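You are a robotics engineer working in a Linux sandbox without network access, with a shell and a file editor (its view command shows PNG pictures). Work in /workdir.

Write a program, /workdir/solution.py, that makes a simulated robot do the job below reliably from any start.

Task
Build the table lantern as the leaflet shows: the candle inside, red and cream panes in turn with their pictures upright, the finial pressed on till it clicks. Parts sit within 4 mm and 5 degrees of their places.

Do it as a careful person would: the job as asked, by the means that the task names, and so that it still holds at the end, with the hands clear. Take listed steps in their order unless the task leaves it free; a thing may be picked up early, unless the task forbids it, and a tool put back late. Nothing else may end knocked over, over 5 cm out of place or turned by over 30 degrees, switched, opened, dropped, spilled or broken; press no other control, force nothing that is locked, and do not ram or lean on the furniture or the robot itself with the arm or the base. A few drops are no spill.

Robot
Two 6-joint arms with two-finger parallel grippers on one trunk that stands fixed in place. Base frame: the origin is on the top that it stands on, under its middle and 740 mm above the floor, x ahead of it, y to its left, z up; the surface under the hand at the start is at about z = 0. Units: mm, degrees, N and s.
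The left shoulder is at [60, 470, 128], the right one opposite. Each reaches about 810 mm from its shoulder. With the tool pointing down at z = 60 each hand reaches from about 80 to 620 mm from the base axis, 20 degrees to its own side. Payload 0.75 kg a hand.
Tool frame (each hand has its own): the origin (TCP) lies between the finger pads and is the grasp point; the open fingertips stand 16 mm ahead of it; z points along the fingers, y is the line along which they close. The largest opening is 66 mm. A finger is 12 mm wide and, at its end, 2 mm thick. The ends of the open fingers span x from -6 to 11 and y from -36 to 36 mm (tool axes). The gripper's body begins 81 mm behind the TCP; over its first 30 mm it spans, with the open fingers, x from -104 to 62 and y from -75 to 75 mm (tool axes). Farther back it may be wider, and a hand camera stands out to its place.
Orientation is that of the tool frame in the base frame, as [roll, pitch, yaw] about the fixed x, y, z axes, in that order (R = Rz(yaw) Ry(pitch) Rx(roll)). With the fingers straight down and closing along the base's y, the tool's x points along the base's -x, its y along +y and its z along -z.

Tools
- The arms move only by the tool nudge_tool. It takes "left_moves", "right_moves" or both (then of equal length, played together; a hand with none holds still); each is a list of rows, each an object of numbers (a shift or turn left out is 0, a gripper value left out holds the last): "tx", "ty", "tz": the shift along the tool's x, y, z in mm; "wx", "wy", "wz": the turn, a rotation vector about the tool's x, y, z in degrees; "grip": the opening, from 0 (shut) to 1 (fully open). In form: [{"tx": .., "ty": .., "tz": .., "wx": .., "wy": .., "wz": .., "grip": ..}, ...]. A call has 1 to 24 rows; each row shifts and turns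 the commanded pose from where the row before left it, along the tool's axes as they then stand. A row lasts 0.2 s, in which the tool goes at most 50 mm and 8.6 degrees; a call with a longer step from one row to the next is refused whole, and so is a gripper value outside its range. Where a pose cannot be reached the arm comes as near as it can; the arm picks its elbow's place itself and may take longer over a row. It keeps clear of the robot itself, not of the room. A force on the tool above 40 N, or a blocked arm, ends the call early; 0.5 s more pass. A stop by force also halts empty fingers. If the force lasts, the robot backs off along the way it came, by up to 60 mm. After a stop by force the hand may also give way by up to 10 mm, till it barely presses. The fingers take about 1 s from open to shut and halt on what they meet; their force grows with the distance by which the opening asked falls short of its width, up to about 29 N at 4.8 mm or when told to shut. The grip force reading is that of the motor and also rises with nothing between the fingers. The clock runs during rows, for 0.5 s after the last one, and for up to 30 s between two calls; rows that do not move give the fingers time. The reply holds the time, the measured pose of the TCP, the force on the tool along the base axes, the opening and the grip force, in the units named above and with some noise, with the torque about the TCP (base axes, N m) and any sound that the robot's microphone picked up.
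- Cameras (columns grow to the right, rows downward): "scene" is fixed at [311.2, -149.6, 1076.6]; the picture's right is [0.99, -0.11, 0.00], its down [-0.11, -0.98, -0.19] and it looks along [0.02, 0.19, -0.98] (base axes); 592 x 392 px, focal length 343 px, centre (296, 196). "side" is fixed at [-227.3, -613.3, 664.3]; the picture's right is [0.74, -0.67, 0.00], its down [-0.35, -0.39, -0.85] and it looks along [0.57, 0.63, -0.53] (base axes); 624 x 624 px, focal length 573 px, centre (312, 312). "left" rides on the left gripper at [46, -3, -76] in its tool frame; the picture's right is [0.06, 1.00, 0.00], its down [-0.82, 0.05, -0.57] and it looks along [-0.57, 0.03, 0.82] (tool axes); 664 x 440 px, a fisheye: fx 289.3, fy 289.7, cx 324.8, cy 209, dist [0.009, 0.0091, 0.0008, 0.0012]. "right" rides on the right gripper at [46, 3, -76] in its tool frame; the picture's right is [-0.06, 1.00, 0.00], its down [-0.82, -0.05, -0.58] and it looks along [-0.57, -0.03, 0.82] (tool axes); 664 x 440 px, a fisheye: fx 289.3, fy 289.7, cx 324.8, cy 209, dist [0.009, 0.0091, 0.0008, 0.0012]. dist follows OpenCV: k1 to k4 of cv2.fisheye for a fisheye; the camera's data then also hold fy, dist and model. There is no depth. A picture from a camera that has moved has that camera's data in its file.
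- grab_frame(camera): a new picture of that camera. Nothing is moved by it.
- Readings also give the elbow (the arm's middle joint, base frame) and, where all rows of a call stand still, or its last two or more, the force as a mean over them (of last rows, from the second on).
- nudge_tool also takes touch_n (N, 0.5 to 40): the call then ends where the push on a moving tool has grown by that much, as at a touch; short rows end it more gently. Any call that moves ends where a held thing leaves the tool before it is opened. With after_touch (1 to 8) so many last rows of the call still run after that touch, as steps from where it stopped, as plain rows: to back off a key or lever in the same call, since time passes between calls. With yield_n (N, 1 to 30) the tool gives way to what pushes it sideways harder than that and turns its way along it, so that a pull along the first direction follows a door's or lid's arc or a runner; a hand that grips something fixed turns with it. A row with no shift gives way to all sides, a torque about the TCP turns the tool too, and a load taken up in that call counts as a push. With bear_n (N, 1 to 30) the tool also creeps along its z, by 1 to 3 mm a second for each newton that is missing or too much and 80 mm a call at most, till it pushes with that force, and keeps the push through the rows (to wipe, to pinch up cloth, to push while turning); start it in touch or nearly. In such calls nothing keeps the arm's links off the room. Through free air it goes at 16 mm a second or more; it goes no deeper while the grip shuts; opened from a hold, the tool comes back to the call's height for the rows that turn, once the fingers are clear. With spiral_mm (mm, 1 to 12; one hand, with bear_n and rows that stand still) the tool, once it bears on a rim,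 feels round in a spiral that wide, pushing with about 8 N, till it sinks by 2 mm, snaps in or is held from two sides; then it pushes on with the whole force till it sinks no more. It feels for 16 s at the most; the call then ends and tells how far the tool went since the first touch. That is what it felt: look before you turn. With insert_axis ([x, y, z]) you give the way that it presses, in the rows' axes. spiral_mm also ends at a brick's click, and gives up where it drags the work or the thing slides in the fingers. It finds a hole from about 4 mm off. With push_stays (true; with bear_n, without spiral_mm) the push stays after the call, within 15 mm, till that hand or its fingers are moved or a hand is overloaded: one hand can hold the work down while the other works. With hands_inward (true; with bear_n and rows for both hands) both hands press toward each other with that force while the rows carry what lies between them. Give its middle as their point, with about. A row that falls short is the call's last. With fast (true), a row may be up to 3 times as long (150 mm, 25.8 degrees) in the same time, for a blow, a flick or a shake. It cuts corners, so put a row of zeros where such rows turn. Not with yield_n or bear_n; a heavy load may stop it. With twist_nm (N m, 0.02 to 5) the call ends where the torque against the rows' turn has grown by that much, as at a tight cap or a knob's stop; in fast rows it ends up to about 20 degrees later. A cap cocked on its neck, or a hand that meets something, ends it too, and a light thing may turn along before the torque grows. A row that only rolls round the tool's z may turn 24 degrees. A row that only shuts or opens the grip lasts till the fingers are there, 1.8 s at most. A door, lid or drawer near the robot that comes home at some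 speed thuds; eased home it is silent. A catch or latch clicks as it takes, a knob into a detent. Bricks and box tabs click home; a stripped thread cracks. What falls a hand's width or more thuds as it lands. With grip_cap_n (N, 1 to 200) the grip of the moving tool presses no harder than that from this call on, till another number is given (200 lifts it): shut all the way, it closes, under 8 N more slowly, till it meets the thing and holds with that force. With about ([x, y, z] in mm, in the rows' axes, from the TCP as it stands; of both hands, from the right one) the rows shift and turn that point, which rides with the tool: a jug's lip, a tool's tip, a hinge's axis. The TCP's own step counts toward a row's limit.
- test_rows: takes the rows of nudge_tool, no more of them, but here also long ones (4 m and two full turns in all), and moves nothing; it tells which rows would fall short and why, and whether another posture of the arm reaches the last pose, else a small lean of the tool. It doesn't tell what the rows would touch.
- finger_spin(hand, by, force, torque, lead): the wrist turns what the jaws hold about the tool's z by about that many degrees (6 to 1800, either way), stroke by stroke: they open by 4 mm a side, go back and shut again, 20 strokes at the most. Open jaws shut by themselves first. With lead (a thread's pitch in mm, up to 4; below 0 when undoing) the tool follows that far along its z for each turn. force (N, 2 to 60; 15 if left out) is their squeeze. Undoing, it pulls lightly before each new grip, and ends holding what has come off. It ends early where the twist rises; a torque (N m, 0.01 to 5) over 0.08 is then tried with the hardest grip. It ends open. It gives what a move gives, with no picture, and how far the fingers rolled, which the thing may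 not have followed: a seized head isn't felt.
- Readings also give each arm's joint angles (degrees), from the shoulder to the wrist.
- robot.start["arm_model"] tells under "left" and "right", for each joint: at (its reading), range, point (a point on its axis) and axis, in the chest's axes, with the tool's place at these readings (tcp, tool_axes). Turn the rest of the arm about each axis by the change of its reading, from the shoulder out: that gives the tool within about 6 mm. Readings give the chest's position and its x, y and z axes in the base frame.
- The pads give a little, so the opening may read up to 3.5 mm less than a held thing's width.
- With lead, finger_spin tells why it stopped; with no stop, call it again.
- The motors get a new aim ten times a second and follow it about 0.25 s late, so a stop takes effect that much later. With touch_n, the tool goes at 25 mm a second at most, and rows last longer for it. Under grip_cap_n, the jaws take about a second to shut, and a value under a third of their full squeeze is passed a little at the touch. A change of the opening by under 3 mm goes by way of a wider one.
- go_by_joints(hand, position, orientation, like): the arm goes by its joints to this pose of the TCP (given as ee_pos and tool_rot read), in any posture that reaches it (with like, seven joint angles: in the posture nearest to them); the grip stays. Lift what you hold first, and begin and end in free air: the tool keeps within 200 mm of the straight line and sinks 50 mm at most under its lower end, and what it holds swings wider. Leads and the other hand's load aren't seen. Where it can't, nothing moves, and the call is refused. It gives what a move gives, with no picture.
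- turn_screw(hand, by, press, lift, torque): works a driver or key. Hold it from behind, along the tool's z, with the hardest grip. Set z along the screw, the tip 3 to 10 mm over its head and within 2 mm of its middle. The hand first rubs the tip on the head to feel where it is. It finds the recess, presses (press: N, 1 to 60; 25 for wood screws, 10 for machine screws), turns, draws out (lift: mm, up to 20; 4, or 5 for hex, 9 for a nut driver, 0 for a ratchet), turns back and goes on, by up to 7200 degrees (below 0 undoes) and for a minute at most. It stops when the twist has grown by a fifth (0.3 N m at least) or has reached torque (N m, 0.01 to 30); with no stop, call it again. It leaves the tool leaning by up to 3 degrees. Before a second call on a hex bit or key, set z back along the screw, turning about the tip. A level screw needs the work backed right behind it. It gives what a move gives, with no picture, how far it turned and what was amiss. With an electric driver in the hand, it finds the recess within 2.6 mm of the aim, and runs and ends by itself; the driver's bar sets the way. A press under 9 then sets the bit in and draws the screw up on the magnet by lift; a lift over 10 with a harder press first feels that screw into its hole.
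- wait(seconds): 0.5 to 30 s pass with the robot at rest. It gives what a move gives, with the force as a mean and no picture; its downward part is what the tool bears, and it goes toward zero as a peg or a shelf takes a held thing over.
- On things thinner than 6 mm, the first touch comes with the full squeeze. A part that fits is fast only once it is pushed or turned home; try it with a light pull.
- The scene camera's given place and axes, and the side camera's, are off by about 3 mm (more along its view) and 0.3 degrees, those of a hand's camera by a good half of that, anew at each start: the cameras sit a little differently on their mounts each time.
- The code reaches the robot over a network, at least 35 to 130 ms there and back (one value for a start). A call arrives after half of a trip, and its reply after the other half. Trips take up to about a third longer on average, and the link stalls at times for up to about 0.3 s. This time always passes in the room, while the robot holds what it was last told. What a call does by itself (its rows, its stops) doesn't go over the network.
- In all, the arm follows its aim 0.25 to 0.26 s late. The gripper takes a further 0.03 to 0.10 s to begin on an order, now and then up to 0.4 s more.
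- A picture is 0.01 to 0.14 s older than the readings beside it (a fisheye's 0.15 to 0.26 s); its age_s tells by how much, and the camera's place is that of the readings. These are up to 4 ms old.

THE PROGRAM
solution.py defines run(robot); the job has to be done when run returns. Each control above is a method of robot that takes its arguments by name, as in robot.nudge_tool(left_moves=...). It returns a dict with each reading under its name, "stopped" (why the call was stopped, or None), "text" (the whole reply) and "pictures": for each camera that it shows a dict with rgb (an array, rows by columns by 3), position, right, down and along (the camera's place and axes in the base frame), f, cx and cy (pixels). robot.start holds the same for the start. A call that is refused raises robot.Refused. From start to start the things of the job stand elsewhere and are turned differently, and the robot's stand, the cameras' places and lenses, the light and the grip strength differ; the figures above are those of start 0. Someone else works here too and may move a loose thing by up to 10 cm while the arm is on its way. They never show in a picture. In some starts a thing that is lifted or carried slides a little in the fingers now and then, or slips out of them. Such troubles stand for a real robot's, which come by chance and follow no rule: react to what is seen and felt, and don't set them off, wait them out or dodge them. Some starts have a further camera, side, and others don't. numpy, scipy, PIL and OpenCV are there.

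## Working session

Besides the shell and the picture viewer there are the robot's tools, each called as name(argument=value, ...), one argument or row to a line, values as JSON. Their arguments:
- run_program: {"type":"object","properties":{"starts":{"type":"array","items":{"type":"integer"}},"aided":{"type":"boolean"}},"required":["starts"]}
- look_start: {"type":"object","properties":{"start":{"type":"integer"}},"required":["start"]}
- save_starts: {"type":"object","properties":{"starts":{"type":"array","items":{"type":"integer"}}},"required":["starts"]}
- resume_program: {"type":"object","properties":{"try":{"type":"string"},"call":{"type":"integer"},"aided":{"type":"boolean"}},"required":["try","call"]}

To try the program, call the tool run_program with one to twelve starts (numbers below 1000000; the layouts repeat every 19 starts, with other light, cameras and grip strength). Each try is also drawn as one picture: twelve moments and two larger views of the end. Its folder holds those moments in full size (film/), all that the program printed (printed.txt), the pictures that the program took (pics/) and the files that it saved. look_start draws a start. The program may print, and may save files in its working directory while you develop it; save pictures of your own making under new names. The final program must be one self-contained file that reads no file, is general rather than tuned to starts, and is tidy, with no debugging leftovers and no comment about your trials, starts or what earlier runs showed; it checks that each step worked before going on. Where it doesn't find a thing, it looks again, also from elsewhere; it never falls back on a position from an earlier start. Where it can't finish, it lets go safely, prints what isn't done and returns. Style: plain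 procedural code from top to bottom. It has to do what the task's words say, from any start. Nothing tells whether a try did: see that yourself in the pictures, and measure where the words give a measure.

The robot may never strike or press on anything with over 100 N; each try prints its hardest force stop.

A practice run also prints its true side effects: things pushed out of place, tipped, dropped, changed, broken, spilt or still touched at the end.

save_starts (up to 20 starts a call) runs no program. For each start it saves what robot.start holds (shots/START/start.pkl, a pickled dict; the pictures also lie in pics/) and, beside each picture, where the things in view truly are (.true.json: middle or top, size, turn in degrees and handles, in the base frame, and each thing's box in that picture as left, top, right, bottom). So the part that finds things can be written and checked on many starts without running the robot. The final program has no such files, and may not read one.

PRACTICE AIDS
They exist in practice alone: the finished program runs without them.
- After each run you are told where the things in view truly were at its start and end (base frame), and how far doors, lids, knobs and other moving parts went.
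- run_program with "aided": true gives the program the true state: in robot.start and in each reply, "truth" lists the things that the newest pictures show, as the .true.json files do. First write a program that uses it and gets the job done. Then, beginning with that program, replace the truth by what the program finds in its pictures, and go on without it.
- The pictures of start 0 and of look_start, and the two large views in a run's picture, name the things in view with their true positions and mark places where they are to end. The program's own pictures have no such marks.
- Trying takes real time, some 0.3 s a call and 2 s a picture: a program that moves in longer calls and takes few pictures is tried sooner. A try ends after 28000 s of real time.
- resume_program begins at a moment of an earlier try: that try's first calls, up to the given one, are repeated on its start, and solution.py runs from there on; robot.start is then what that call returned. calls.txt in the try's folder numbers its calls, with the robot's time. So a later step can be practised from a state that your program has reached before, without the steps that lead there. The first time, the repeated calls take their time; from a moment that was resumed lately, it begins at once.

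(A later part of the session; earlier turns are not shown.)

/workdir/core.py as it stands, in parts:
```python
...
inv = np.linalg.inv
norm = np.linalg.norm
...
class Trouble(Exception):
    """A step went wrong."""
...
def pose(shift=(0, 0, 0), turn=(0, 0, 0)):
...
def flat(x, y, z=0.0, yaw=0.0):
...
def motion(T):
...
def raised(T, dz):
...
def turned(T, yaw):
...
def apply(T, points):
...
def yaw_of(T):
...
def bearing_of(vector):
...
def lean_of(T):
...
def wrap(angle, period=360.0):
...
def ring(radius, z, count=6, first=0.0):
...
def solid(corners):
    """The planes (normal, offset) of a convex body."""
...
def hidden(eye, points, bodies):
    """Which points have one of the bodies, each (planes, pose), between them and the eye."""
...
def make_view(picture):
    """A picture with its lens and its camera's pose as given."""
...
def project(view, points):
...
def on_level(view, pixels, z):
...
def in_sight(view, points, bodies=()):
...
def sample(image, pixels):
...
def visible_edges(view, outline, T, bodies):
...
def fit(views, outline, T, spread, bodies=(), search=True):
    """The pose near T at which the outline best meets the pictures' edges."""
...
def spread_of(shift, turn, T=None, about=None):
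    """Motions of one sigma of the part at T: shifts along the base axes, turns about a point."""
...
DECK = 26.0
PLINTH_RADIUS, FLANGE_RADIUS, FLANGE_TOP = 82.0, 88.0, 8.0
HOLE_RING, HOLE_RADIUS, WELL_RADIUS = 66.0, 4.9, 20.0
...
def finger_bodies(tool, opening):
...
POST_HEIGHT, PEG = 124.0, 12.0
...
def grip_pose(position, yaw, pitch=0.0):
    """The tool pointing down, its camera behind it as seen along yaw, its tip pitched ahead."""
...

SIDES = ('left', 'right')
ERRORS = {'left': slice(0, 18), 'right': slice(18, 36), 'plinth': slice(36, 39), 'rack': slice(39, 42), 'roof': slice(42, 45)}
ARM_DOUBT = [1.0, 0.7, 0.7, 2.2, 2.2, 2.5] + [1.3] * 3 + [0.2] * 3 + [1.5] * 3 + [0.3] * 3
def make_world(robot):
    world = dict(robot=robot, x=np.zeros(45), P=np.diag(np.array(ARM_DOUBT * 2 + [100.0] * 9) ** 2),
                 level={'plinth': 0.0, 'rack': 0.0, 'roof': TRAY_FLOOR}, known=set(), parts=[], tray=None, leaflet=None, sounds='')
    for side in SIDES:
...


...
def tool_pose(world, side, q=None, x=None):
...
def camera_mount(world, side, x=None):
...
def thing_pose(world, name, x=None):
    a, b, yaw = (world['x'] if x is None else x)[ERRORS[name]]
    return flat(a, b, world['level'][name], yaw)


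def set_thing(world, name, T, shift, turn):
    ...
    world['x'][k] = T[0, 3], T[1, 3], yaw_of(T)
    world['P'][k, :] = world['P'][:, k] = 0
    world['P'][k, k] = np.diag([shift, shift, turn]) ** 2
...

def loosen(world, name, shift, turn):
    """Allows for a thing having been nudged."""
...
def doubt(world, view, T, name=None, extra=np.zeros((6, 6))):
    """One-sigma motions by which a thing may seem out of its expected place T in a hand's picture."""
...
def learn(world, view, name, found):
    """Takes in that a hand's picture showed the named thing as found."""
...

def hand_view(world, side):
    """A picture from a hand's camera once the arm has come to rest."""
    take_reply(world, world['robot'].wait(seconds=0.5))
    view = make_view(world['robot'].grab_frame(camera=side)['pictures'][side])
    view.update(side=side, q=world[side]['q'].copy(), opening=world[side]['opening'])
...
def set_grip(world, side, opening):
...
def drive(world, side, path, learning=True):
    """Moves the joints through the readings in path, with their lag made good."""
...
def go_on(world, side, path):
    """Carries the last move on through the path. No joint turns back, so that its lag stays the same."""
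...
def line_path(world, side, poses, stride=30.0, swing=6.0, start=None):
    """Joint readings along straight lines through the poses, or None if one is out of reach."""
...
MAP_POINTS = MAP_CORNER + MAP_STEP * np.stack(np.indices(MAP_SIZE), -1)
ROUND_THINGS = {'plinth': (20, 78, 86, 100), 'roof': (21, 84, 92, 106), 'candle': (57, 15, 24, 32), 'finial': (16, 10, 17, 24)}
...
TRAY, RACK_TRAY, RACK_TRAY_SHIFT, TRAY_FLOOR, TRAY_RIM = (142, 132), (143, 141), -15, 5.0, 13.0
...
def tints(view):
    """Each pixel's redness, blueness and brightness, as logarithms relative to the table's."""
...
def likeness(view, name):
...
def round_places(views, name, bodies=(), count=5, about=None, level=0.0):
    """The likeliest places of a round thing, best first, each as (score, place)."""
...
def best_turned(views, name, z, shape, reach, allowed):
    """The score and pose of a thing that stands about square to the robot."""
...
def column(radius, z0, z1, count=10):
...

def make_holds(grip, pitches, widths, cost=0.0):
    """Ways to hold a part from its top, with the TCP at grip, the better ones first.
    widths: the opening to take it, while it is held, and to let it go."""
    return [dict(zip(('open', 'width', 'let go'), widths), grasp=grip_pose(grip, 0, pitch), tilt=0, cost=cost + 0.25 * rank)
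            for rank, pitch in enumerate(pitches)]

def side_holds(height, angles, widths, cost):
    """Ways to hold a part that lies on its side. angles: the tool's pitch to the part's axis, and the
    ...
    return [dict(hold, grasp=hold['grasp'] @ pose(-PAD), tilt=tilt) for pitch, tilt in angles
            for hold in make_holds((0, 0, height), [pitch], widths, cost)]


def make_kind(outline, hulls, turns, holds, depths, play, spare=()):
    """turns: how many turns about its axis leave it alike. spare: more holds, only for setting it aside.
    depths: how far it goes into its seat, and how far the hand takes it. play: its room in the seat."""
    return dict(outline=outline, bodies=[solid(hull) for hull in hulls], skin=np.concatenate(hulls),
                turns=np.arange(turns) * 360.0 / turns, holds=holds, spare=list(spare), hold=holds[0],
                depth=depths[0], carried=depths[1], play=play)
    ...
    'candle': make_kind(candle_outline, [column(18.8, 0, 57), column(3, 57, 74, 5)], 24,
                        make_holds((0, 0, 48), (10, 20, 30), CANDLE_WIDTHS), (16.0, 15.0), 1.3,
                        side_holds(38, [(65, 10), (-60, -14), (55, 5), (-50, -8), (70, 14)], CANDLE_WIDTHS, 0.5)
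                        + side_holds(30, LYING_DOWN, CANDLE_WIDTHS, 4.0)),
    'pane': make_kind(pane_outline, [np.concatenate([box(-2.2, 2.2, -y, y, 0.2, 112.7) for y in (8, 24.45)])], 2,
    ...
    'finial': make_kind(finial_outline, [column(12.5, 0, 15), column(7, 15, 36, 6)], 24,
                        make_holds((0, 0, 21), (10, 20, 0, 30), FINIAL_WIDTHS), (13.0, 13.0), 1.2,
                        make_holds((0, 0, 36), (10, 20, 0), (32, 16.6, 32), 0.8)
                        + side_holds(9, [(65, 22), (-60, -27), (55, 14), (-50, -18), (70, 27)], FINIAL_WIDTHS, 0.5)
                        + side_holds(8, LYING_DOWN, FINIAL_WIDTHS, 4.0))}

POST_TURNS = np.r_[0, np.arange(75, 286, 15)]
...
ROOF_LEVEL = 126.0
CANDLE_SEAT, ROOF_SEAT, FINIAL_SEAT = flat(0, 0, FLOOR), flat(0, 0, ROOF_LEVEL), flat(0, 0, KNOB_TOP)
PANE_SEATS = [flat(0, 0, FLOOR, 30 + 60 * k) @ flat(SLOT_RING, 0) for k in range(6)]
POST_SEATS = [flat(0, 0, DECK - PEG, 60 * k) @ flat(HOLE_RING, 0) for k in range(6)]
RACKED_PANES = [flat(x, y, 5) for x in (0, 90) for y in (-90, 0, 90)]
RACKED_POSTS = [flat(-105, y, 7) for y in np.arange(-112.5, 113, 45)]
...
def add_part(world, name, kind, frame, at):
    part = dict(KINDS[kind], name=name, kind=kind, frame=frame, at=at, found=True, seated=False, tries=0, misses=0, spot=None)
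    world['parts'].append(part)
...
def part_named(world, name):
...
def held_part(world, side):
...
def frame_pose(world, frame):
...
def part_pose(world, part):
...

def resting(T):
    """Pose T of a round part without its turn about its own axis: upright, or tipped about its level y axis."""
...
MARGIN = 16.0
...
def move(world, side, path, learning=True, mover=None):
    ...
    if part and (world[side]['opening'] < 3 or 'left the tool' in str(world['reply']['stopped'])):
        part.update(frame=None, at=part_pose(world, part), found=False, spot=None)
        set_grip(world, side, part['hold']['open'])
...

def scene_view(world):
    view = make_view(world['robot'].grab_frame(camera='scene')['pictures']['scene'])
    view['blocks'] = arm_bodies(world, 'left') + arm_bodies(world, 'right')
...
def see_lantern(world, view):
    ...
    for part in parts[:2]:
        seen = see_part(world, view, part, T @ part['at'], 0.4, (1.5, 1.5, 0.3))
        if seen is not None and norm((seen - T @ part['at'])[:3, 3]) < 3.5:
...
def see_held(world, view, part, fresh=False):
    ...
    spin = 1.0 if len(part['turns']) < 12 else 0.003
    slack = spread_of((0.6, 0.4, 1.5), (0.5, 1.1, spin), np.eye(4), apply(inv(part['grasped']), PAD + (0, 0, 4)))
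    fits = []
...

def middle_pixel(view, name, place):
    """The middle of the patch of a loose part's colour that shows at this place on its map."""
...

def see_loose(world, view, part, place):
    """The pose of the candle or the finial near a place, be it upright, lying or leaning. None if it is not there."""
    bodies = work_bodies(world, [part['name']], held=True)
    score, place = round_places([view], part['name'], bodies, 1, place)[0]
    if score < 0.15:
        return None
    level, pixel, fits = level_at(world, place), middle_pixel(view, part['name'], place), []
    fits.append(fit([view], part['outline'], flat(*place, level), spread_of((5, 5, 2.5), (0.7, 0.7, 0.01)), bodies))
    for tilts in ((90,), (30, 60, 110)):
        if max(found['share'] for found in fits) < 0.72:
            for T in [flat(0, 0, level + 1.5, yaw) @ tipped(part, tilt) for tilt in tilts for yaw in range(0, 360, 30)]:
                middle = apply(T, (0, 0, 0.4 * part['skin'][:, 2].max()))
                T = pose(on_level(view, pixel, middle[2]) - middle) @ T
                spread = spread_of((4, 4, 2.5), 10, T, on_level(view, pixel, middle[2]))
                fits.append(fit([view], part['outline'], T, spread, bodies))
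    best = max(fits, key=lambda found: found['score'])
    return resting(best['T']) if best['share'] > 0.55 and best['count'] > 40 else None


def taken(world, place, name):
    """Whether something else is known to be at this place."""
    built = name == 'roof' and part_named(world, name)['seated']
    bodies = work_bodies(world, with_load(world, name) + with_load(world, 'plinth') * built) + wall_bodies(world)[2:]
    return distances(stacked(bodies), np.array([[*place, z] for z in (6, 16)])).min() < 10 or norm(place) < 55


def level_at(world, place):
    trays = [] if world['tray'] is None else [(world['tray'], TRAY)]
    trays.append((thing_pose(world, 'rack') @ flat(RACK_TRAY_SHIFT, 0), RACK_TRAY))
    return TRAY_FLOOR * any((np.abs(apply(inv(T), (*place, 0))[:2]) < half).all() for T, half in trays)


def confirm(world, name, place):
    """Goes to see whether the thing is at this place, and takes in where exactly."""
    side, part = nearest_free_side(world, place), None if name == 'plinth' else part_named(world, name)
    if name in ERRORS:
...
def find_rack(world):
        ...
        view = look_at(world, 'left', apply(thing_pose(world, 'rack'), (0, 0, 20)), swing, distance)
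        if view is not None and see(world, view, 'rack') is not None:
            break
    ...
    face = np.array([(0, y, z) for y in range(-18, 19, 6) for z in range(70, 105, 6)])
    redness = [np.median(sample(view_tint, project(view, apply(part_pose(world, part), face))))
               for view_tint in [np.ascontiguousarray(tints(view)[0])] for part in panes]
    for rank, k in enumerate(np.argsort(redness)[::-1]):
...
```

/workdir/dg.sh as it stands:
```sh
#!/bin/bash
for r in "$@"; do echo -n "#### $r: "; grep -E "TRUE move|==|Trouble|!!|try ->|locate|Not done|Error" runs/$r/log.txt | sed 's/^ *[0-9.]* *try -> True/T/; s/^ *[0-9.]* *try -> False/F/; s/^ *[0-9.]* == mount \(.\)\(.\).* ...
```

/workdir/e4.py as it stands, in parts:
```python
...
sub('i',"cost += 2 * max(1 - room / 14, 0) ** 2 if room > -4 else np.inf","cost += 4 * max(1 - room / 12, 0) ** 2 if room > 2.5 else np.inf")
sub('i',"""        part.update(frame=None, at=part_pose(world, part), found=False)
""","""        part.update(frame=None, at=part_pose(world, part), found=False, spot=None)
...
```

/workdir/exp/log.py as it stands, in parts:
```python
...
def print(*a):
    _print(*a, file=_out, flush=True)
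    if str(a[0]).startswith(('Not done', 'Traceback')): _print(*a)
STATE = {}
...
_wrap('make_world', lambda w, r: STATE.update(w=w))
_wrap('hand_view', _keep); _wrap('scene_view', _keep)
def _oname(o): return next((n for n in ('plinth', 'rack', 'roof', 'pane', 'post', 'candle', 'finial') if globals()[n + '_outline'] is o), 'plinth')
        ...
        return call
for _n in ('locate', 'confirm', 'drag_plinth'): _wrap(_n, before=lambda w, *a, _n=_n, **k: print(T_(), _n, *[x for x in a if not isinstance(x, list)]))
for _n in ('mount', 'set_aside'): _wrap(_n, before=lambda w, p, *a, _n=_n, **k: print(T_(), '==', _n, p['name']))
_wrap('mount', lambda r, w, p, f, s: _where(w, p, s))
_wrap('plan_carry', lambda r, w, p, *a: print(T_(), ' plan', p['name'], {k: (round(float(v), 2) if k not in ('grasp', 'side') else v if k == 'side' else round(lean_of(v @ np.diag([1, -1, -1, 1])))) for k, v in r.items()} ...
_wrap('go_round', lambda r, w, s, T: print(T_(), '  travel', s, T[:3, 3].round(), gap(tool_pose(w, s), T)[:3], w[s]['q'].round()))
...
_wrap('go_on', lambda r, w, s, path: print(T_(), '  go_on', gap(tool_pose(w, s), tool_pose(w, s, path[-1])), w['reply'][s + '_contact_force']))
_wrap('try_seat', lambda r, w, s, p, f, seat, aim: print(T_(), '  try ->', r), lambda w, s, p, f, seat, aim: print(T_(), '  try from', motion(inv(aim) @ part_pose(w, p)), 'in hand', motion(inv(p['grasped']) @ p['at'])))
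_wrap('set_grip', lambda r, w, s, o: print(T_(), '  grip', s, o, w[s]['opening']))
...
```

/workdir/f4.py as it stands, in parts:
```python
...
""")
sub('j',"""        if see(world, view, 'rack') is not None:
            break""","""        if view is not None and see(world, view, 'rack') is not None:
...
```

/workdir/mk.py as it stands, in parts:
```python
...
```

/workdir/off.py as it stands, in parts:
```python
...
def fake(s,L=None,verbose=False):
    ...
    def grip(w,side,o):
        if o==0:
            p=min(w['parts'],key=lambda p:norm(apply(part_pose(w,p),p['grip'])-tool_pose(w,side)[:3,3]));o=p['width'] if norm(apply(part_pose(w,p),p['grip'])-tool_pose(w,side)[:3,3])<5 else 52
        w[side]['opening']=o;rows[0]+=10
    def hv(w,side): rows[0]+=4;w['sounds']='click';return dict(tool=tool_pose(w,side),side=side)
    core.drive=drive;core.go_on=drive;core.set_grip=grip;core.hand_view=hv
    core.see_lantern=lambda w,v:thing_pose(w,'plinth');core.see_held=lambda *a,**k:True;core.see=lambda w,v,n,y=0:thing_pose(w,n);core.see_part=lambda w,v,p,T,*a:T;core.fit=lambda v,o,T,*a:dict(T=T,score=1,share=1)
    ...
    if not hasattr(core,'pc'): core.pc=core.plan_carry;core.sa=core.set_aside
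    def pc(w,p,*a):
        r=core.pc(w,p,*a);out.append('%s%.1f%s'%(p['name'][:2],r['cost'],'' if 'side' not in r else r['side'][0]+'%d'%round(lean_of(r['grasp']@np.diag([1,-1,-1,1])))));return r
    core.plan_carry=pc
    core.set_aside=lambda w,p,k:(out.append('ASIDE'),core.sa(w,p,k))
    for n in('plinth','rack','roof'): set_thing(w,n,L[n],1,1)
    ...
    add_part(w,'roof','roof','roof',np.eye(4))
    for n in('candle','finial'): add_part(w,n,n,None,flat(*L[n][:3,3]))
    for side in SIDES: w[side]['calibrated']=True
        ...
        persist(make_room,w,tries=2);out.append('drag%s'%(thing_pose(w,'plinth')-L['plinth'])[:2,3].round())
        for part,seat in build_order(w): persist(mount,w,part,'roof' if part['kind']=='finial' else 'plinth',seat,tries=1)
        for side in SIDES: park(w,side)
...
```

View /workdir/v/a.png

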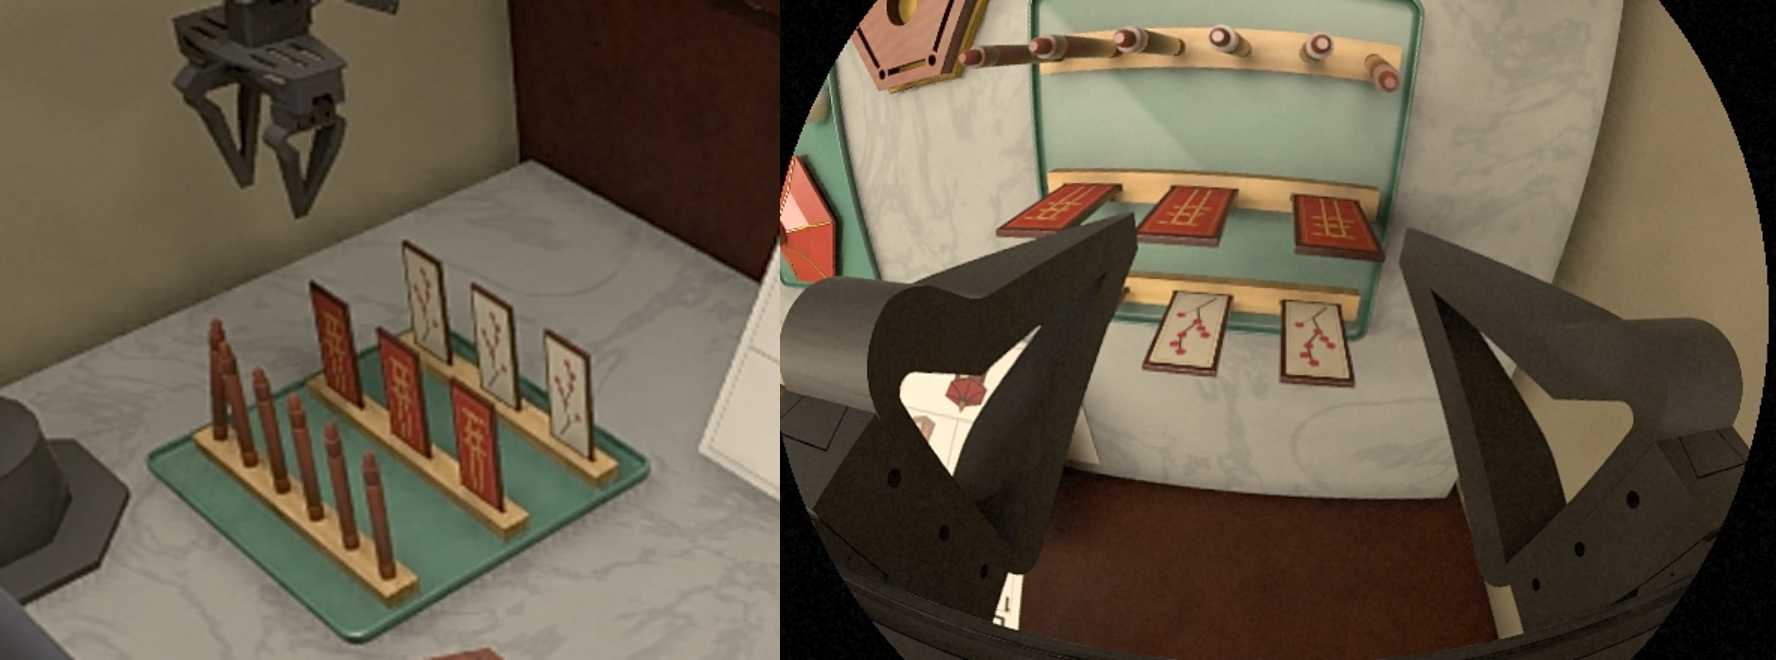

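```bash
cd /workdir; cat > e5.py <<'E'
from ed import *
# ---- f_arm: rest poses instead of levels
sub('f',"level={'plinth': 0.0, 'rack': 0.0, 'roof': TRAY_FLOOR}, known=set(), parts=[], tray=None, leaflet=None, sounds='')",
 "rest=dict.fromkeys(LARGE, np.eye(4)), known=set(), parts=[], tray=None, leaflet=None, sounds='')")
sub('f',"SIDES = ('left', 'right')\n","SIDES, LARGE = ('left', 'right'), ('plinth', 'rack', 'roof')\n")
sub('f',"return flat(a, b, world['level'][name], yaw)","return flat(a, b, 0, yaw) @ world['rest'][name]")
sub('f',"    world['P'][k, :] = world","    world['rest'][name] = inv(flat(*T[:2, 3], 0, yaw_of(T))) @ T\n    world['P'][k, :] = world")
sub('f',"""def hand_view(world, side):""","""def take_picture(world, camera):
    reply = world['robot'].grab_frame(camera=camera)
    world['sounds'] += str(reply.get('heard', ''))
    return make_view(reply['pictures'][camera])


def hand_view(world, side):""")
sub('f',"view = make_view(world['robot'].grab_frame(camera=side)['pictures'][side])","view = take_picture(world, side)")
sub('j',"view = make_view(world['robot'].grab_frame(camera='scene')['pictures']['scene'])","view = take_picture(world, 'scene')")
# ---- h_room: styles of holds
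sub('h','''def make_holds(grip, pitches, widths, cost=0.0):
    """Ways to hold a part from its top, with the TCP at grip, the better ones first.
    widths: the opening to take it, while it is held, and to let it go."""
    return [dict(zip(('open', 'width', 'let go'), widths), grasp=grip_pose(grip, 0, pitch), tilt=0, cost=cost + 0.25 * rank)
            for rank, pitch in enumerate(pitches)]''','''def make_holds(grip, pitches, widths, style='top', cost=0.0):
    """Ways to hold a part with the TCP at grip, the better ones first. Only those of the style 'top' serve to mount it.
    widths: the opening to take it, while it is held, and to let it go."""
    return [dict(zip(('open', 'width', 'let go'), widths), grasp=grip_pose(grip, 0, pitch), tilt=0, style=style, cost=cost + 0.25 * rank)
            for rank, pitch in enumerate(pitches)]''')
sub('h',"make_holds((0, 0, height), [pitch], widths, cost)]","make_holds((0, 0, height), [pitch], widths, 'side', cost)]")
sub('h','''def make_kind(outline, hulls, turns, holds, depths, play, spare=()):
    """turns: how many turns about its axis leave it alike. spare: more holds, only for setting it aside.
''','''def make_kind(outline, hulls, turns, holds, depths, play):
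    """turns: how many turns about its axis leave it alike.
''')
sub('h',"holds=holds, spare=list(spare), hold=holds[0],","holds=holds, hold=holds[0],")
sub('h',"""CANDLE_WIDTHS), (16.0, 15.0), 1.3,
                        side_holds(38""","""CANDLE_WIDTHS)
                        + side_holds(38""")
sub('h',"CANDLE_WIDTHS, 4.0)),","CANDLE_WIDTHS, 4.0), (16.0, 15.0), 1.3),")
sub('h',"""FINIAL_WIDTHS), (13.0, 13.0), 1.2,
                        make_holds((0, 0, 36), (10, 20, 0), (32, 16.6, 32), 0.8)""","""FINIAL_WIDTHS)
                        + make_holds((0, 0, 36), (10, 20, 0), (32, 16.6, 32), 'ball', 0.8)""")
sub('h',"FINIAL_WIDTHS, 4.0))}","FINIAL_WIDTHS, 4.0), (13.0, 13.0), 1.2)}")
sub('h',"frame=frame, at=at, found=True, seated=False, tries=0, misses=0, spot=None)","frame=frame, at=at, home=(frame, at), seat=None,\n                found=True, seated=False, tries=0, misses=[])")
sub('h',"def resting(T):",'''def note_place(world, part, frame, at):
    if part['kind'] == 'roof':
        set_thing(world, 'roof', frame_pose(world, frame) @ at, 1.5, 1)
        frame, at = 'roof', np.eye(4)
    part.update(frame=frame, at=at, found=True)


def middle_of(world, part):
    return apply(part_pose(world, part), (0, 0, part['skin'][:, 2].max() / 2))


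def resting(T):''')
sub('i',"found=False, spot=None)","found=False)")
# ---- j_look
redef('j','see','''
def fit_large(world, view, name, yaws=(0,), extra=np.zeros((6, 6))):
    """Fits a large thing's outline in a hand's picture. None if it does not show there."""
    T, bodies = thing_pose(world, name), work_bodies(world, with_load(world, name), held=True)
    outline, spread = outline_in(world, view, name, bodies), 1.5 * doubt(world, view, T, name, extra)
    found = max((fit([view], outline, turned(T, yaw), spread, bodies) for yaw in yaws), key=lambda r: r['score'])
    share, count = (0.65, 40) if norm(spread[:3], axis=1).max() > 5 else (0.5, 15)
    return found if found['share'] >= share and found['count'] >= count else None


def see(world, view, name):
    """Finds a large thing in a hand's picture and learns from it. Its pose there, or None."""
    found = None if view is None else fit_large(world, view, name)
    if found is None:
        return None
    learn(world, view, name, found)
    return found['T']
''')
redef('j','see_part','''
def see_part(world, view, part, T, shift, lean):
    """Fits a part's outline near T in a hand's picture, and farther off if that fits badly. Its pose there, or None."""
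    spin = 1.0 if len(part['turns']) < 12 or lean_of(T) > 20 else 0.003
    bodies, fits = work_bodies(world, [part['name']], held=True), []
    for size in (lean, 5.0):
        if not fits or fits[0]['share'] < 0.6:
            spread = 1.3 * doubt(world, view, T, part['frame'], spread_of(shift, (size, size, spin * size), T))
            fits.append(fit([view], part['outline'], T, spread, bodies))
    best = fits[-1] if fits[-1]['share'] > 0.6 and fits[-1]['score'] > fits[0]['score'] + 0.1 else fits[0]
    return best['T'] if best['share'] > (0.55 if part['frame'] is None else 0.4) and best['count'] > 20 else None
''')
sub('j',"0.4, (1.5, 1.5, 0.3))","0.4, 1.5)")
redef('j','middle_pixel','''
def middle_pixel(view, name, place, level):
    """The middle of the patch of a loose part's colour that shows at this place on its map."""
    z, far = level + ROUND_THINGS[name][0], 1.35 * ROUND_THINGS[name][3]
    like = likeness(view, name).astype(np.float32)
    for _ in range(3):
        points = np.insert(MAP_POINTS[norm(MAP_POINTS - place, axis=2) < far], 2, z, axis=1)
        weight = sample(like, project(view, points)) ** 2 * in_sight(view, points) + 1e-6
        place = weight @ points[:, :2] / weight.sum()
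    return project(view, np.r_[place, z])


def flame_shows(view, candle, T):
    """Above zero if the picture has the flame's brassy colour where the candle at T would have its flame."""
    flame = apply(T, np.linspace((0, 0, 60), (0, 0, 71), 12))
    brassy = sample(likeness(view, 'finial').astype(np.float32), project(view, flame))
    return (brassy - 0.25) @ in_sight(view, flame, [(candle['bodies'][0], T)])
''')
redef('j','see_loose','''
def see_loose(world, view, part, place):
    """The pose of the candle or the finial near a place, be it upright, lying or leaning. None if it is not there."""
    bodies = work_bodies(world, [part['name']], held=True)
    score, place = round_places([view], part['name'], bodies, 1, place, level_at(world, place))[0]
    if score < 0.15:
        return None
    level = level_at(world, place)
    pixel = middle_pixel(view, part['name'], place, level)
    fits = [fit([view], part['outline'], flat(*place, level), spread_of((5, 5, 2.5), (0.7, 0.7, 0.01)), bodies)]
    for tilts in ((90,), (30, 60, 110)):
        if max(found['share'] for found in fits) < 0.72:
            for T in [flat(0, 0, level + 1.5, yaw) @ tipped(part, tilt) for tilt in tilts for yaw in range(0, 360, 30)]:
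                middle = apply(T, (0, 0, 0.4 * part['skin'][:, 2].max()))
                T = pose(on_level(view, pixel, middle[2]) - middle) @ T
                spread = spread_of((4, 4, 2.5), 10, T, on_level(view, pixel, middle[2]))
                fits.append(fit([view], part['outline'], T, spread, bodies))
    best = max(fits, key=lambda found: found['score'])
    if best['share'] < 0.55 or best['count'] < 40:
        return None
    T = best['T']
    if part['kind'] == 'candle' and lean_of(T) > 45:
        T = max((T, T @ pose((0, 0, 57), (0, 180, 0))), key=lambda way_round: flame_shows(view, part, way_round))
    return resting(T)
''')
redef('j','taken','''
def taken(world, place, name):
    """Whether something else is known to be at this place. The candle may be on the plinth, and so may the mounted roof."""
    above = name == 'candle' or (name == 'roof' and part_named(world, name)['seated'])
    bodies = work_bodies(world, with_load(world, name) + with_load(world, 'plinth') * above) + wall_bodies(world)[2:]
    return distances(stacked(bodies), np.array([[*place, z] for z in (6, 16)])).min() < 3 or norm(place) < 55
''')
redef('j','level_at','''
def level_at(world, place):
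    """The height of what a thing at this place would stand on."""
    if 'plinth' in world['known'] and norm(thing_pose(world, 'plinth')[:2, 3] - place) < 72:
        return DECK
    trays = [] if world['tray'] is None else [(world['tray'], TRAY)]
    trays.append((thing_pose(world, 'rack') @ flat(RACK_TRAY_SHIFT, 0), RACK_TRAY))
    return TRAY_FLOOR * any((np.abs(apply(inv(T), (*place, 0))[:2]) < half).all() for T, half in trays)
''')
redef('j','confirm','''
def confirm_large(world, name, place):
    """Goes to see whether the plinth or the roof is at this place, and takes in how it lies; it may be up on a tray's rim."""
    side, before, roof = nearest_free_side(world, place), thing_pose(world, name), part_named(world, 'roof')
    built = name == 'roof' and roof['seated']
    T = flat(*place, ROOF_LEVEL if built else level_at(world, place) * (name == 'roof'), yaw_of(before))
    if name == 'roof':
        note_place(world, roof, None, T)
    if built:
        set_thing(world, 'plinth', T @ inv(before) @ thing_pose(world, 'plinth'), 10, 8)
    set_thing(world, name, T, 10, 8)
    view, askew = look_at(world, side, T[:3, 3] + (0, 0, 25)), world[side]['calibrated'] and not built
    found = view and fit_large(world, view, name, (0, -15, 15, -30, 30), askew * spread_of((0, 0, 3), (2.5, 2.5, 0)))
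    if not found:
        return False
    seen = turned(found['T'], -60 * round(yaw_of(inv(T) @ found['T']) / 60))
    set_thing(world, name, seen if askew and lean_of(seen) > 2 else flat(*T[:3, 3], yaw_of(seen)), 10, 8)
    return see(world, view, name) is not None


def confirm_small(world, name, place):
    """Goes to see whether the candle or the finial is at this place, and takes in how it lies."""
    part = part_named(world, name)
    note_place(world, part, None, flat(*place, level_at(world, place)))
    view = look_at(world, nearest_free_side(world, place), part['at'][:3, 3] + (0, 0, 25), 0, 120)
    if view is None:
        return False
    for large in ('plinth', 'roof'):
        if large in world['known'] and norm(thing_pose(world, large)[:2, 3] - place) < 200:
            see(world, view, large)
    see_tray(world, view)
    T = see_loose(world, view, part, place)
    if T is not None:
        part['at'] = T
    return T is not None
''')
redef('j','locate','''
def locate(world, name, scene=None):
    """Finds the plinth, the roof, the candle or the finial: where it was last, from the scene camera, or with the hands' cameras."""
    tried, part = [], {} if name == 'plinth' else part_named(world, name)
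    last = [] if scene else [middle_of(world, part)[:2] if part else thing_pose(world, name)[:2, 3]]
    for k, place in enumerate(last + [None] + SEARCH_PLACES):
        part['found'] = False
        if place is not None:
            view = look_at(world, nearest_free_side(world, np.array(place)), (*place, 0), 0, 260)
        else:
            view = scene or clear_scene_view(world)
        found = round_places([view], name, count=12, level=ROOF_LEVEL * (name == 'roof' and part['seated'])) if view else []
        places = [at for score, at in found
                  if score > 0.25 and not taken(world, at, name) and sum(norm(at - old) < 25 for old in tried) < 2]
        for at in places[:2] + last * (k == 0):
            tried.append(at)
            if (confirm_large if name in LARGE else confirm_small)(world, name, at):
                return
            part['found'] = False
    raise Trouble('the %s cannot be found' % name)
''')
redef('j','scene_view','''
def clear_scene_view(world):
    """A picture from the scene camera with both arms drawn back."""
    for side in SIDES:
        park(world, side)
    view = take_picture(world, 'scene')
    view['blocks'] = arm_bodies(world, 'left') + arm_bodies(world, 'right')
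    return view
''')
redef('j','survey','''
def find_trays(world, scene):
    """Finds the rack, the roof's tray and the leaflet, roughly."""
    for place in (None, (300, 200), (250, 300)):
        view = scene if place is None else look_at(world, 'left', (*place, 0), 0, 330)
        score, rack = best_turned([view], 'tray', 8, rack_shape, 230, MAP_POINTS[..., 1] > 0) if view else (0, None)
        if score > 0.3:
            break
    else:
        raise Trouble('the rack cannot be found')
    set_thing(world, 'rack', rack, 8, 2.5)
    score, tray = best_turned([scene], 'tray', 8, tray_shape, 220, norm(MAP_POINTS - rack[:2, 3], axis=2) > 250)
    world['tray'] = tray if score > 0.3 else None
    score, leaflet = best_turned([scene], 'leaflet', 8, leaflet_shape, 210, MAP_POINTS[..., 0] > rack[0, 3] + 100)
    world['leaflet'] = leaflet if score > 0.15 else None


def survey(world):
    """Finds everything, and from several views of the plinth how each arm's readings are off."""
    world.update(parts=[], known=set())
    for side in SIDES:
        if tool_pose(world, side)[2, 3] < 240:
            drive(world, side, joint_line(world, side, world[side]['q'], world[side]['q'] - (0, 8, 0, 0, 0, 0)))
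        park(world, side)
    scene = clear_scene_view(world)
    find_trays(world, scene)
    add_part(world, 'candle', 'candle', None, np.eye(4))['found'] = False
    for k, at in enumerate(RACKED_PANES):
        add_part(world, 'pane %d' % (k + 1), 'pane', 'rack', at)
    for k, at in enumerate(RACKED_POSTS):
        add_part(world, 'post %d' % (k + 1), 'post', 'rack', at)
    for name in ('roof', 'finial'):
        add_part(world, name, name, None, np.eye(4))['found'] = False
    locate(world, 'plinth', scene)
    for side in ('right', 'left'):
        for swing, distance in ((0, 190), (-55, 150), (55, 140)):
            view = look_at(world, side, apply(thing_pose(world, 'plinth'), (0, 0, DECK)), swing, distance)
            if view and see(world, view, 'plinth') is None:
                locate(world, 'plinth')
        world[side]['calibrated'] = True
        if side == 'right':
            locate(world, 'roof', scene)
    find_rack(world)
    for name in ('finial', 'candle'):
        locate(world, name, scene)
''')
sub('j',"        if view is not None and see(world, view, 'rack') is not None:","        if see(world, view, 'rack') is not None:")
sub('j',"""    redness = [np.median(sample(view_tint, project(view, apply(part_pose(world, part), face))))
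               for view_tint in [np.ascontiguousarray(tints(view)[0])] for part in panes]""",
"""    red = np.ascontiguousarray(tints(view)[0])
    redness = [np.median(sample(red, project(view, apply(part_pose(world, pane), face)))) for pane in panes]""")
E
python3 e5.py
cat > src/k_job.py <<'E'
# ---------------------------------------------------------------- taking parts and setting them down

def seat_turns(part):
    """A post's hole is in view only from outside the panes, or straight through the gap between them."""
    return POST_TURNS if part['kind'] == 'post' else part['turns']


def plan_carry(world, part, goal, lift, styles=('top',), more=()):
    """The arm, the hold, and the part's turns at both ends that make for the easiest carry to a goal."""
    start, around = part_pose(world, part), surroundings(world, [part['name']], more)
    clearing, turns = 130 if part['frame'] == 'rack' else 50, part['turns'] if lean_of(start) < 45 else (0, 180)
    best = dict(cost=np.inf)
    for hold in [hold for hold in part['holds'] if hold['style'] in styles and (hold['style'] != 'side' or lean_of(start) > 8)]:
        for side in SIDES:
            cost, end = hold['cost'] + 2 * part['misses'].count(hold['style']), tipped(part, hold['tilt'])
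            if cost < best['cost']:
                first, a = easiest(world, side, [turned(start, yaw) @ hold['grasp'] for yaw in turns], clearing, around, hold['open'])
                cost += first
            if cost < best['cost']:
                second, b = easiest(world, side, [turned(goal, yaw) @ end @ hold['grasp'] for yaw in seat_turns(part)], lift, around)
                if cost + second < best['cost']:
                    best = dict(cost=cost + second, side=side, hold=hold, turn=turns[a], end=flat(0, 0, 0, seat_turns(part)[b]) @ end)
    return best


def find_standing(world, view, part):
    """Where a waiting part stands in a hand's picture, or None."""
    if part['kind'] == 'roof':
        return see(world, view, 'roof')
    if part['frame'] is None:
        see_tray(world, view)
        T = see_part(world, view, part, part['at'], (3, 3, 1.5), 0.7 if lean_of(part['at']) < 8 else 3.0)
        T = None if T is None else resting(T)
    else:
        see(world, view, part['frame'])
        T = see_part(world, view, part, part_pose(world, part), (1.2, 1.2, 0.7), 0.8)
    if T is not None:
        part['at'] = inv(frame_pose(world, part['frame'])) @ T
    return T


def grip(world, part, plan):
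    """Closes the fingers on a part, looking at it twice on the way down."""
    side, hold = plan['side'], plan['hold']
    grasp = flat(0, 0, 0, plan['turn']) @ hold['grasp']
    set_grip(world, side, hold['open'])
    T = part_pose(world, part)
    for go, height in ((travel, 70), (straight, 30)):
        go(world, side, raised(T @ grasp, height))
        T = find_standing(world, hand_view(world, side), part)
        if T is None:
            part['found'] = False
            raise Trouble('the %s is not where it was' % part['name'])
    if room_for(surroundings(world, [part['name']]), apply(T @ grasp, finger_points(hold['open']))) < 1.5:
        raise Trouble('the fingers have no room at the %s' % part['name'])
    part['misses'].append(hold['style'])
    straight(world, side, raised(T @ grasp, 10))
    settle(world, side, T @ grasp, 1.0, tries=3)
    if (tool_pose(world, side) - T @ grasp)[2, 3] < 3.5:
        set_grip(world, side, 0)
    if abs(world[side]['opening'] - hold['width']) > 2.5:
        set_grip(world, side, hold['open'])
        rise(world, side, 40)
        raise Trouble('the fingers did not close on the %s as they should' % part['name'])
    T = turned(T, plan['turn'])
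    at = inv(tool_pose(world, side)) @ T
    part.update(home=(part['frame'], inv(frame_pose(world, part['frame'])) @ T), frame=side, at=at, grasped=at, hold=hold, misses=[])
    world['known'].discard(part['name'])


def lift_off(world, part):
    side, world['sounds'] = part['frame'], ''
    rise(world, side, 30, 6)
    rise(world, side, 30)
    see_held(world, hand_view(world, side), part, fresh=True)


def carry(world, part, T, stride, **how):
    straight(world, part['frame'], T @ inv(part['at']), stride, **how)


def line_up(world, part, T, tolerance):
    """Brings the foot of a held part to within the tolerance of where it is at T."""
    if norm((part_pose(world, part) - T)[:3, 3] * (1, 1, 0.3)) > tolerance:
        settle(world, part['frame'], T @ inv(part['at']), tolerance, part['at'][:3, 3])


def let_go(world, part, frame, at):
    side = part['frame']
    set_grip(world, side, part['hold']['let go'])
    note_place(world, part, frame, at)
    rise(world, side, 36)


def set_down(world, part):
    """Puts a held part back where it was taken, or on the spot chosen for it."""
    side, (frame, at) = part['frame'], part['home']
    spot = frame_pose(world, frame) @ at
    travel(world, side, raised(spot, 40) @ inv(part['at']))
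    see_held(world, hand_view(world, side), part)
    carry(world, part, raised(spot, 24), 8)
    line_up(world, part, raised(spot, 18), 1.0)
    for height in (5, -2):
        carry(world, part, raised(spot, height), 2.5, mover=go_on)
    let_go(world, part, frame, at)
    part['found'] = frame is not None


def free_hands(world, but=None):
    for part in [held_part(world, side) for side in SIDES]:
        if part and not (part is but and part['hold']['style'] == 'top'):
            set_down(world, part)


def off_line(points, a, b):
    """The distances of points from the lines from a to b."""
    run = b - a
    share = np.clip(((points - a) * run).sum(-1) / np.maximum((run * run).sum(-1), 1e-6), 0, 1)
    return norm(points - a - share[..., None] * run, axis=-1)


def set_aside(world, part, plinth_goal=None):
    """Moves the candle or the finial to a free spot away from the plinth and its way; if it lies, stands it up where that can be done."""
    here, plinth = middle_of(world, part)[:2], thing_pose(world, 'plinth')[:2, 3]
    places = MAP_POINTS[48:240:10, 70:-70:10].reshape(-1, 2)
    bodies = work_bodies(world, [part['name']]) + tray_bodies(world) + wall_bodies(world)
    room = distances(stacked(bodies), np.c_[places, np.full(len(places), 6)])
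    clear = off_line(places, plinth, plinth if plinth_goal is None else plinth_goal) > 190
    places = places[(room > 50) & clear & (norm(places, axis=1) > 160)]
    reach = np.min([norm(places - shoulder_of(world, side)[:2], axis=1) for side in SIDES], 0)
    best = dict(cost=np.inf)
    for place in places[np.argsort(norm(places - here, axis=1) + np.abs(reach - 340))[:36:3]]:
        if best['cost'] > 3:
            spot = flat(*place, level_at(world, place))
            best = min(best, dict(plan_carry(world, part, spot, 50, ('top', 'ball', 'side')), spot=spot), key=lambda plan: plan['cost'])
    if best['cost'] == np.inf:
        part['found'] = False
        raise Trouble('neither arm can move the %s' % part['name'])
    grip(world, part, best)
    part['home'] = None, best['spot'] @ best['end']
    lift_off(world, part)
    set_down(world, part)
    locate(world, part['name'])


# ---------------------------------------------------------------- mounting parts

WALL_TOP = DECK - PEG + POST_HEIGHT
PECKS = np.r_[np.zeros((3, 3)), ring(0.8, 0, 4), np.zeros((1, 3)), ring(1.6, 0, 6, 15)]


def base_of(part):
    return 'roof' if part['kind'] == 'finial' else 'plinth'


def outside_of(part, seat):
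    """A post comes down outside the panes and then goes in between them."""
    return pose(16.0 * (part['kind'] == 'post') * seat[:3, 3] * (1, 1, 0) / HOLE_RING) @ seat


def approach_height(part, seat):
    """How far over its seat a part is clear of all that is built."""
    return (WALL_TOP - seat[2, 3] if part['kind'] in ('pane', 'post') else part['depth']) + MARGIN + 4


def clicked(world):
    return 'snap' in world['sounds'] or 'click' in world['sounds']


def look_past(world, part):
    """Measures in one picture how a part lies in the hand and where the thing is that it goes onto."""
    view, frame = hand_view(world, part['frame']), base_of(part)
    see_held(world, view, part)
    if part['kind'] == 'roof':
        return thing_pose(world, frame), view
    loosen(world, frame, 0.25, 0.12)
    return see_lantern(world, view) if frame == 'plinth' else see(world, view, frame), view


def sight_from(world, part, T):
    """How well the hand's camera, with the tool at T, would see past the part that it holds."""
    side, frame = part['frame'], base_of(part)
    view = dict(world[side]['lens'], T=T @ camera_mount(world, side), blocks=finger_bodies(T, part['hold']['width']))
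    held = [(body, T @ part['at']) for body in part['bodies']]
    outline = lantern_outline(world) if frame == 'plinth' else roof_outline
    count = len(visible_edges(view, outline, thing_pose(world, frame), held + work_bodies(world, with_load(world, frame))))
    behind_foot = on_level(view, project(view, apply(T @ part['at'], ring(10, 0))), 0.0)
    dim = part['kind'] == 'post' and hidden(view['T'][:3, 3], behind_foot, work_bodies(world)).any()
    return min(count, 120) - 70 * dim


def stood_off(world, part, T):
    """A pose of the tool beside T from which the camera has a good view."""
    if part['kind'] == 'roof':
        return T
    side, level, around, best = part['frame'], flat(0, 0, 0, bearing_of(-T[:3, 0])), surroundings(world), (-np.inf, T)
    for back, aside in [(back, aside) for back in (0, 45, 90, 135) for aside in (0, -55, 55, -110, 110)]:
        there = pose(apply(level, (-back, aside, 0))) @ T
        worth = sight_from(world, part, there) - 0.12 * np.hypot(back, aside)
        if worth > best[0]:
            worth -= 8 * stance_cost(world, side, there, 0, around)
        if worth > best[0] and moving_room(world, side, joints_at(world, side, there), around) > 10:
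            best = worth, there
    return best[1]


def try_seat(world, part, aim):
    """Lowers a part from just above its seat. True if it went in; else it is lifted again."""
    depth = part['depth']
    carry(world, part, raised(aim, depth - 6), 2.5, mover=go_on)
    if (part_pose(world, part) - aim)[2, 3] < depth - 1.5:
        carry(world, part, raised(aim, depth - part['carried']), 3, mover=go_on)
        base = look_past(world, part)[0]
        miss = (inv(aim if base is None else base @ part['seat']) @ part_pose(world, part))[:3, 3]
        if (miss[2] < depth - 3.5 and norm(miss[:2]) < 4.5) or (part['kind'] == 'finial' and clicked(world)):
            return True
    carry(world, part, raised(aim, depth + 10), 5, learning=False)
    return False


def lower_into(world, part):
    """Brings a held part into its seat, trying places close by if it catches on the rim."""
    frame, seat = base_of(part), part['seat']
    outside = outside_of(part, seat)
    high, low, hover = approach_height(part, seat), part['depth'] + 16, part['depth'] + 6
    travel(world, part['frame'], stood_off(world, part, raised(thing_pose(world, frame) @ outside, high) @ inv(part['at'])))
    base, view = look_past(world, part)
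    if base is None:
        loosen(world, frame, 7, 4)
        base = see(world, view, frame)
    if base is None:
        locate(world, frame)
        raise Trouble('the %s was not where it had been' % frame)
    carry(world, part, raised(base @ outside, high), 25)
    line_up(world, part, raised(base @ outside, high - 6), 3.0)
    if high > low + 20:
        carry(world, part, raised(base @ outside, low), 12)
        base = look_past(world, part)[0]
        if base is not None:
            line_up(world, part, raised(base @ outside, low - 6), 1.0)
            carry(world, part, raised(base @ seat, low - 2), 4)
    for _ in range(2 if part['kind'] == 'post' else 4):
        peck = seat @ pose(part['play'] * PECKS[part['tries'] % len(PECKS)])
        if base is not None:
            line_up(world, part, raised(base @ peck, hover), 1.0)
            base = look_past(world, part)[0]
        if base is None:
            break
        line_up(world, part, raised(base @ peck, hover), 0.4 * part['play'])
        part['tries'] += 1
        if try_seat(world, part, base @ peck):
            return
    carry(world, part, raised(thing_pose(world, frame) @ outside, low), 4)
    raise Trouble('the %s does not go into its place' % part['name'])


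def press_home(world, side):
    """Presses the finial down, a little at a time, till it clicks."""
    for _ in range(7):
        path = line_path(world, side, [raised(tool_pose(world, side), -2.5)], 1.5)
        if clicked(world) or path is None or not go_on(world, side, path):
            return


def seat_miss(world, view, part):
    """How far a hand's picture shows a part to be from its seat, or None if it does not show it there."""
    if part['kind'] == 'roof':
        T, seat = see(world, view, 'roof'), thing_pose(world, 'plinth') @ part['seat']
    else:
        base = see(world, view, part['frame'])
        base = thing_pose(world, part['frame']) if base is None else base
        seat = base @ part['seat']
        T = see_part(world, view, part, seat, (0.8, 0.8, 3), 1.5)
        if T is not None:
            part['at'] = inv(base) @ T
    return None if T is None else motion(inv(seat) @ T)


def sits_well(miss):
    return miss is not None and norm(miss[:3]) < 3.5 and norm(miss[3:]) < 4.5


def check_seat(world, part, side):
    """Looks at a part that has been put in place, and again from elsewhere if it seems amiss."""
    miss = seat_miss(world, hand_view(world, side), part)
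    for side, swing in ((side, 0), (side, 50), (side, -50), (other(side), 0)):
        if not sits_well(miss):
            view = look_at(world, side, middle_of(world, part), swing, 150)
            again = view and seat_miss(world, view, part)
            miss = miss if again is None else again
    part['seated'] = sits_well(miss) or (part['kind'] == 'finial' and clicked(world))
    part['found'] = part['seated'] or miss is not None


def find_again(world, part):
    """Looks for a lost part: in its seat or in the rack if it was last near there, else everywhere."""
    lost = part_pose(world, part)[:2, 3]
    side = nearest_free_side(world, lost)
    if part['seat'] is not None and norm((thing_pose(world, base_of(part)) @ part['seat'])[:2, 3] - lost) < 20:
        note_place(world, part, base_of(part), part['seat'])
        look_at(world, side, middle_of(world, part))
        check_seat(world, part, side)
    elif part['home'][0] == 'rack':
        note_place(world, part, *part['home'])
        loosen(world, 'rack', 3, 1)
        views = (look_at(world, 'left', middle_of(world, part), swing, 190) for swing in (0, 50, -50))
        part['found'] = any(view and find_standing(world, view, part) is not None for view in views)
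    if not part['found'] and part['name'] in ROUND_THINGS:
        locate(world, part['name'])
    if not part['found']:
        raise Trouble('the %s cannot be found' % part['name'])


def plan_mount(world, part, base, seat, more=()):
    """Plans the carry to a seat. A candle or finial that is hard to take as it lies is set aside first."""
    for moves_left in (2, 1, 0):
        plan = plan_carry(world, part, base @ outside_of(part, seat), approach_height(part, seat), more=more)
        if plan['cost'] < (4 if moves_left == 2 else np.inf) or part['frame'] is not None or not moves_left:
            break
        set_aside(world, part)
    if plan['cost'] == np.inf:
        raise Trouble('neither arm can carry the %s to its place' % part['name'])
    return plan


def rehearse(world, part, plan):
    """Looks at the lantern from where the hand will be when the roof hides it."""
    for height in (part['depth'] + MARGIN + 4, part['depth'] + 6):
        travel(world, plan['side'], raised(thing_pose(world, 'plinth') @ part['seat'] @ plan['hold']['grasp'], height))
        if see(world, hand_view(world, plan['side']), 'plinth') is None:
            locate(world, 'plinth')
            raise Trouble('the plinth was not where it had been')


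def mount(world, part, seat):
    """Puts one part into its seat on the plinth or the roof, and looks whether it sits there."""
    frame = base_of(part)
    free_hands(world, but=part)
    if not part['found']:
        find_again(world, part)
    if part['seated']:
        return
    if part['frame'] not in SIDES:
        plan = plan_mount(world, part, thing_pose(world, frame), seat)
        part['seat'] = seat @ plan['end']
        if part['kind'] == 'roof':
            rehearse(world, part, plan)
        grip(world, part, plan)
        lift_off(world, part)
    side, around = part['frame'], surroundings(world)
    if not (part['kind'] == 'finial' and clicked(world)):
        seats = [turned(seat, yaw) for yaw in seat_turns(part)]
        seats = seats if part['seat'] is None else [part['seat']] + seats
        poses = [thing_pose(world, frame) @ outside_of(part, T) @ inv(part['at']) for T in seats]
        costs = [stance_cost(world, side, T, approach_height(part, seat), around) for T in poses]
        part['seat'] = seats[0 if costs[0] < min(costs) + 1 else np.argmin(costs)]
        lower_into(world, part)
    if part['kind'] == 'finial':
        press_home(world, side)
    let_go(world, part, frame, part['seat'])
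    check_seat(world, part, side)
    if not part['seated']:
        raise Trouble('the %s does not sit in its place' % part['name'])


def fasten_finial(world):
    """If the finial sits on its pin but has not clicked, presses it again with the fingertips on its shoulder."""
    finial = part_named(world, 'finial')
    if clicked(world):
        return
    plan = plan_carry(world, finial, part_pose(world, finial), 30, ('ball',))
    if plan['cost'] < np.inf:
        finial['found'] = True
        grip(world, finial, plan)
        press_home(world, plan['side'])
        let_go(world, finial, 'roof', finial['seat'])
    if not clicked(world):
        raise Trouble('the finial does not click')


# ---------------------------------------------------------------- making room

LANTERN_BODY = solid(column(FLANGE_RADIUS, 0, 140, 12))


def reach_excess(world, places, left, right, trunk):
    """By how much places of the plinth are too far from either shoulder or too near the trunk."""
    away = [norm(places - shoulder_of(world, side)[:2], axis=-1) for side in SIDES]
    return np.maximum(np.maximum(away[0] - left, away[1] - right), trunk - norm(places, axis=-1))


def plinth_within(world, left, right, trunk):
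    plinth = thing_pose(world, 'plinth')
    return reach_excess(world, plinth[:2, 3], left, right, trunk) <= 0 and lean_of(plinth) < 1


def building_place(world):
    """The nearest place for the plinth at which both arms can work all around it."""
    here, places = thing_pose(world, 'plinth')[:2, 3], MAP_POINTS[::2, ::2].reshape(-1, 2)
    places = places[norm(places - here, axis=1) < 260]
    rims = distances(stacked(tray_bodies(world) + wall_bodies(world)), np.c_[places, np.full(len(places), 6)])
    cost = norm(places - here, axis=1) + 8 * np.maximum(reach_excess(world, places, 484, 558, 195), 0) \
        + 20 * np.maximum(FLANGE_RADIUS + 10 - rims, 0)
    for name in ('candle', 'finial'):
        cost += 60 * (off_line(middle_of(world, part_named(world, name))[:2], here, places) < FLANGE_RADIUS + 28)
    return places[cost.argmin()]


def drag_plinth(world, place):
    """Pinches the plinth between its well and a flat side, and slides it to the place."""
    plinth, around = thing_pose(world, 'plinth'), surroundings(world)
    pull = np.r_[place - plinth[:2, 3], 0]
    face = wrap(bearing_of(pull) - yaw_of(plinth) - 30, 60)
    face = bearing_of(pull) - yaw_of(plinth) - face
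    options = []
    for side in SIDES:
        for turn, yaw, pitch in [(turn, yaw, pitch) for turn in (0, 180) for yaw in (-90, 90) for pitch in (0, 10, 20)]:
            grasp = flat(0, 0, 0, face + turn) @ grip_pose((45.5, 0, 30), yaw, pitch)
            cost = sum(stance_cost(world, side, pose(share * pull) @ plinth @ grasp, 50, around) for share in (0, 1))
            options.append((cost + pitch / 40 + turn / 360, side, grasp))
    cost, side, grasp = min(options, key=lambda option: option[0])
    if cost == np.inf:
        raise Trouble('neither arm can draw the plinth near')
    set_grip(world, side, 66)
    travel(world, side, raised(plinth @ grasp, 70))
    plinth = see(world, hand_view(world, side), 'plinth')
    if plinth is not None:
        straight(world, side, raised(plinth @ grasp, 30))
        settle(world, side, raised(plinth @ grasp, 22), 1.2, tries=3)
    if plinth is None or see(world, hand_view(world, side), 'plinth') is None:
        rise(world, side, 50)
        locate(world, 'plinth')
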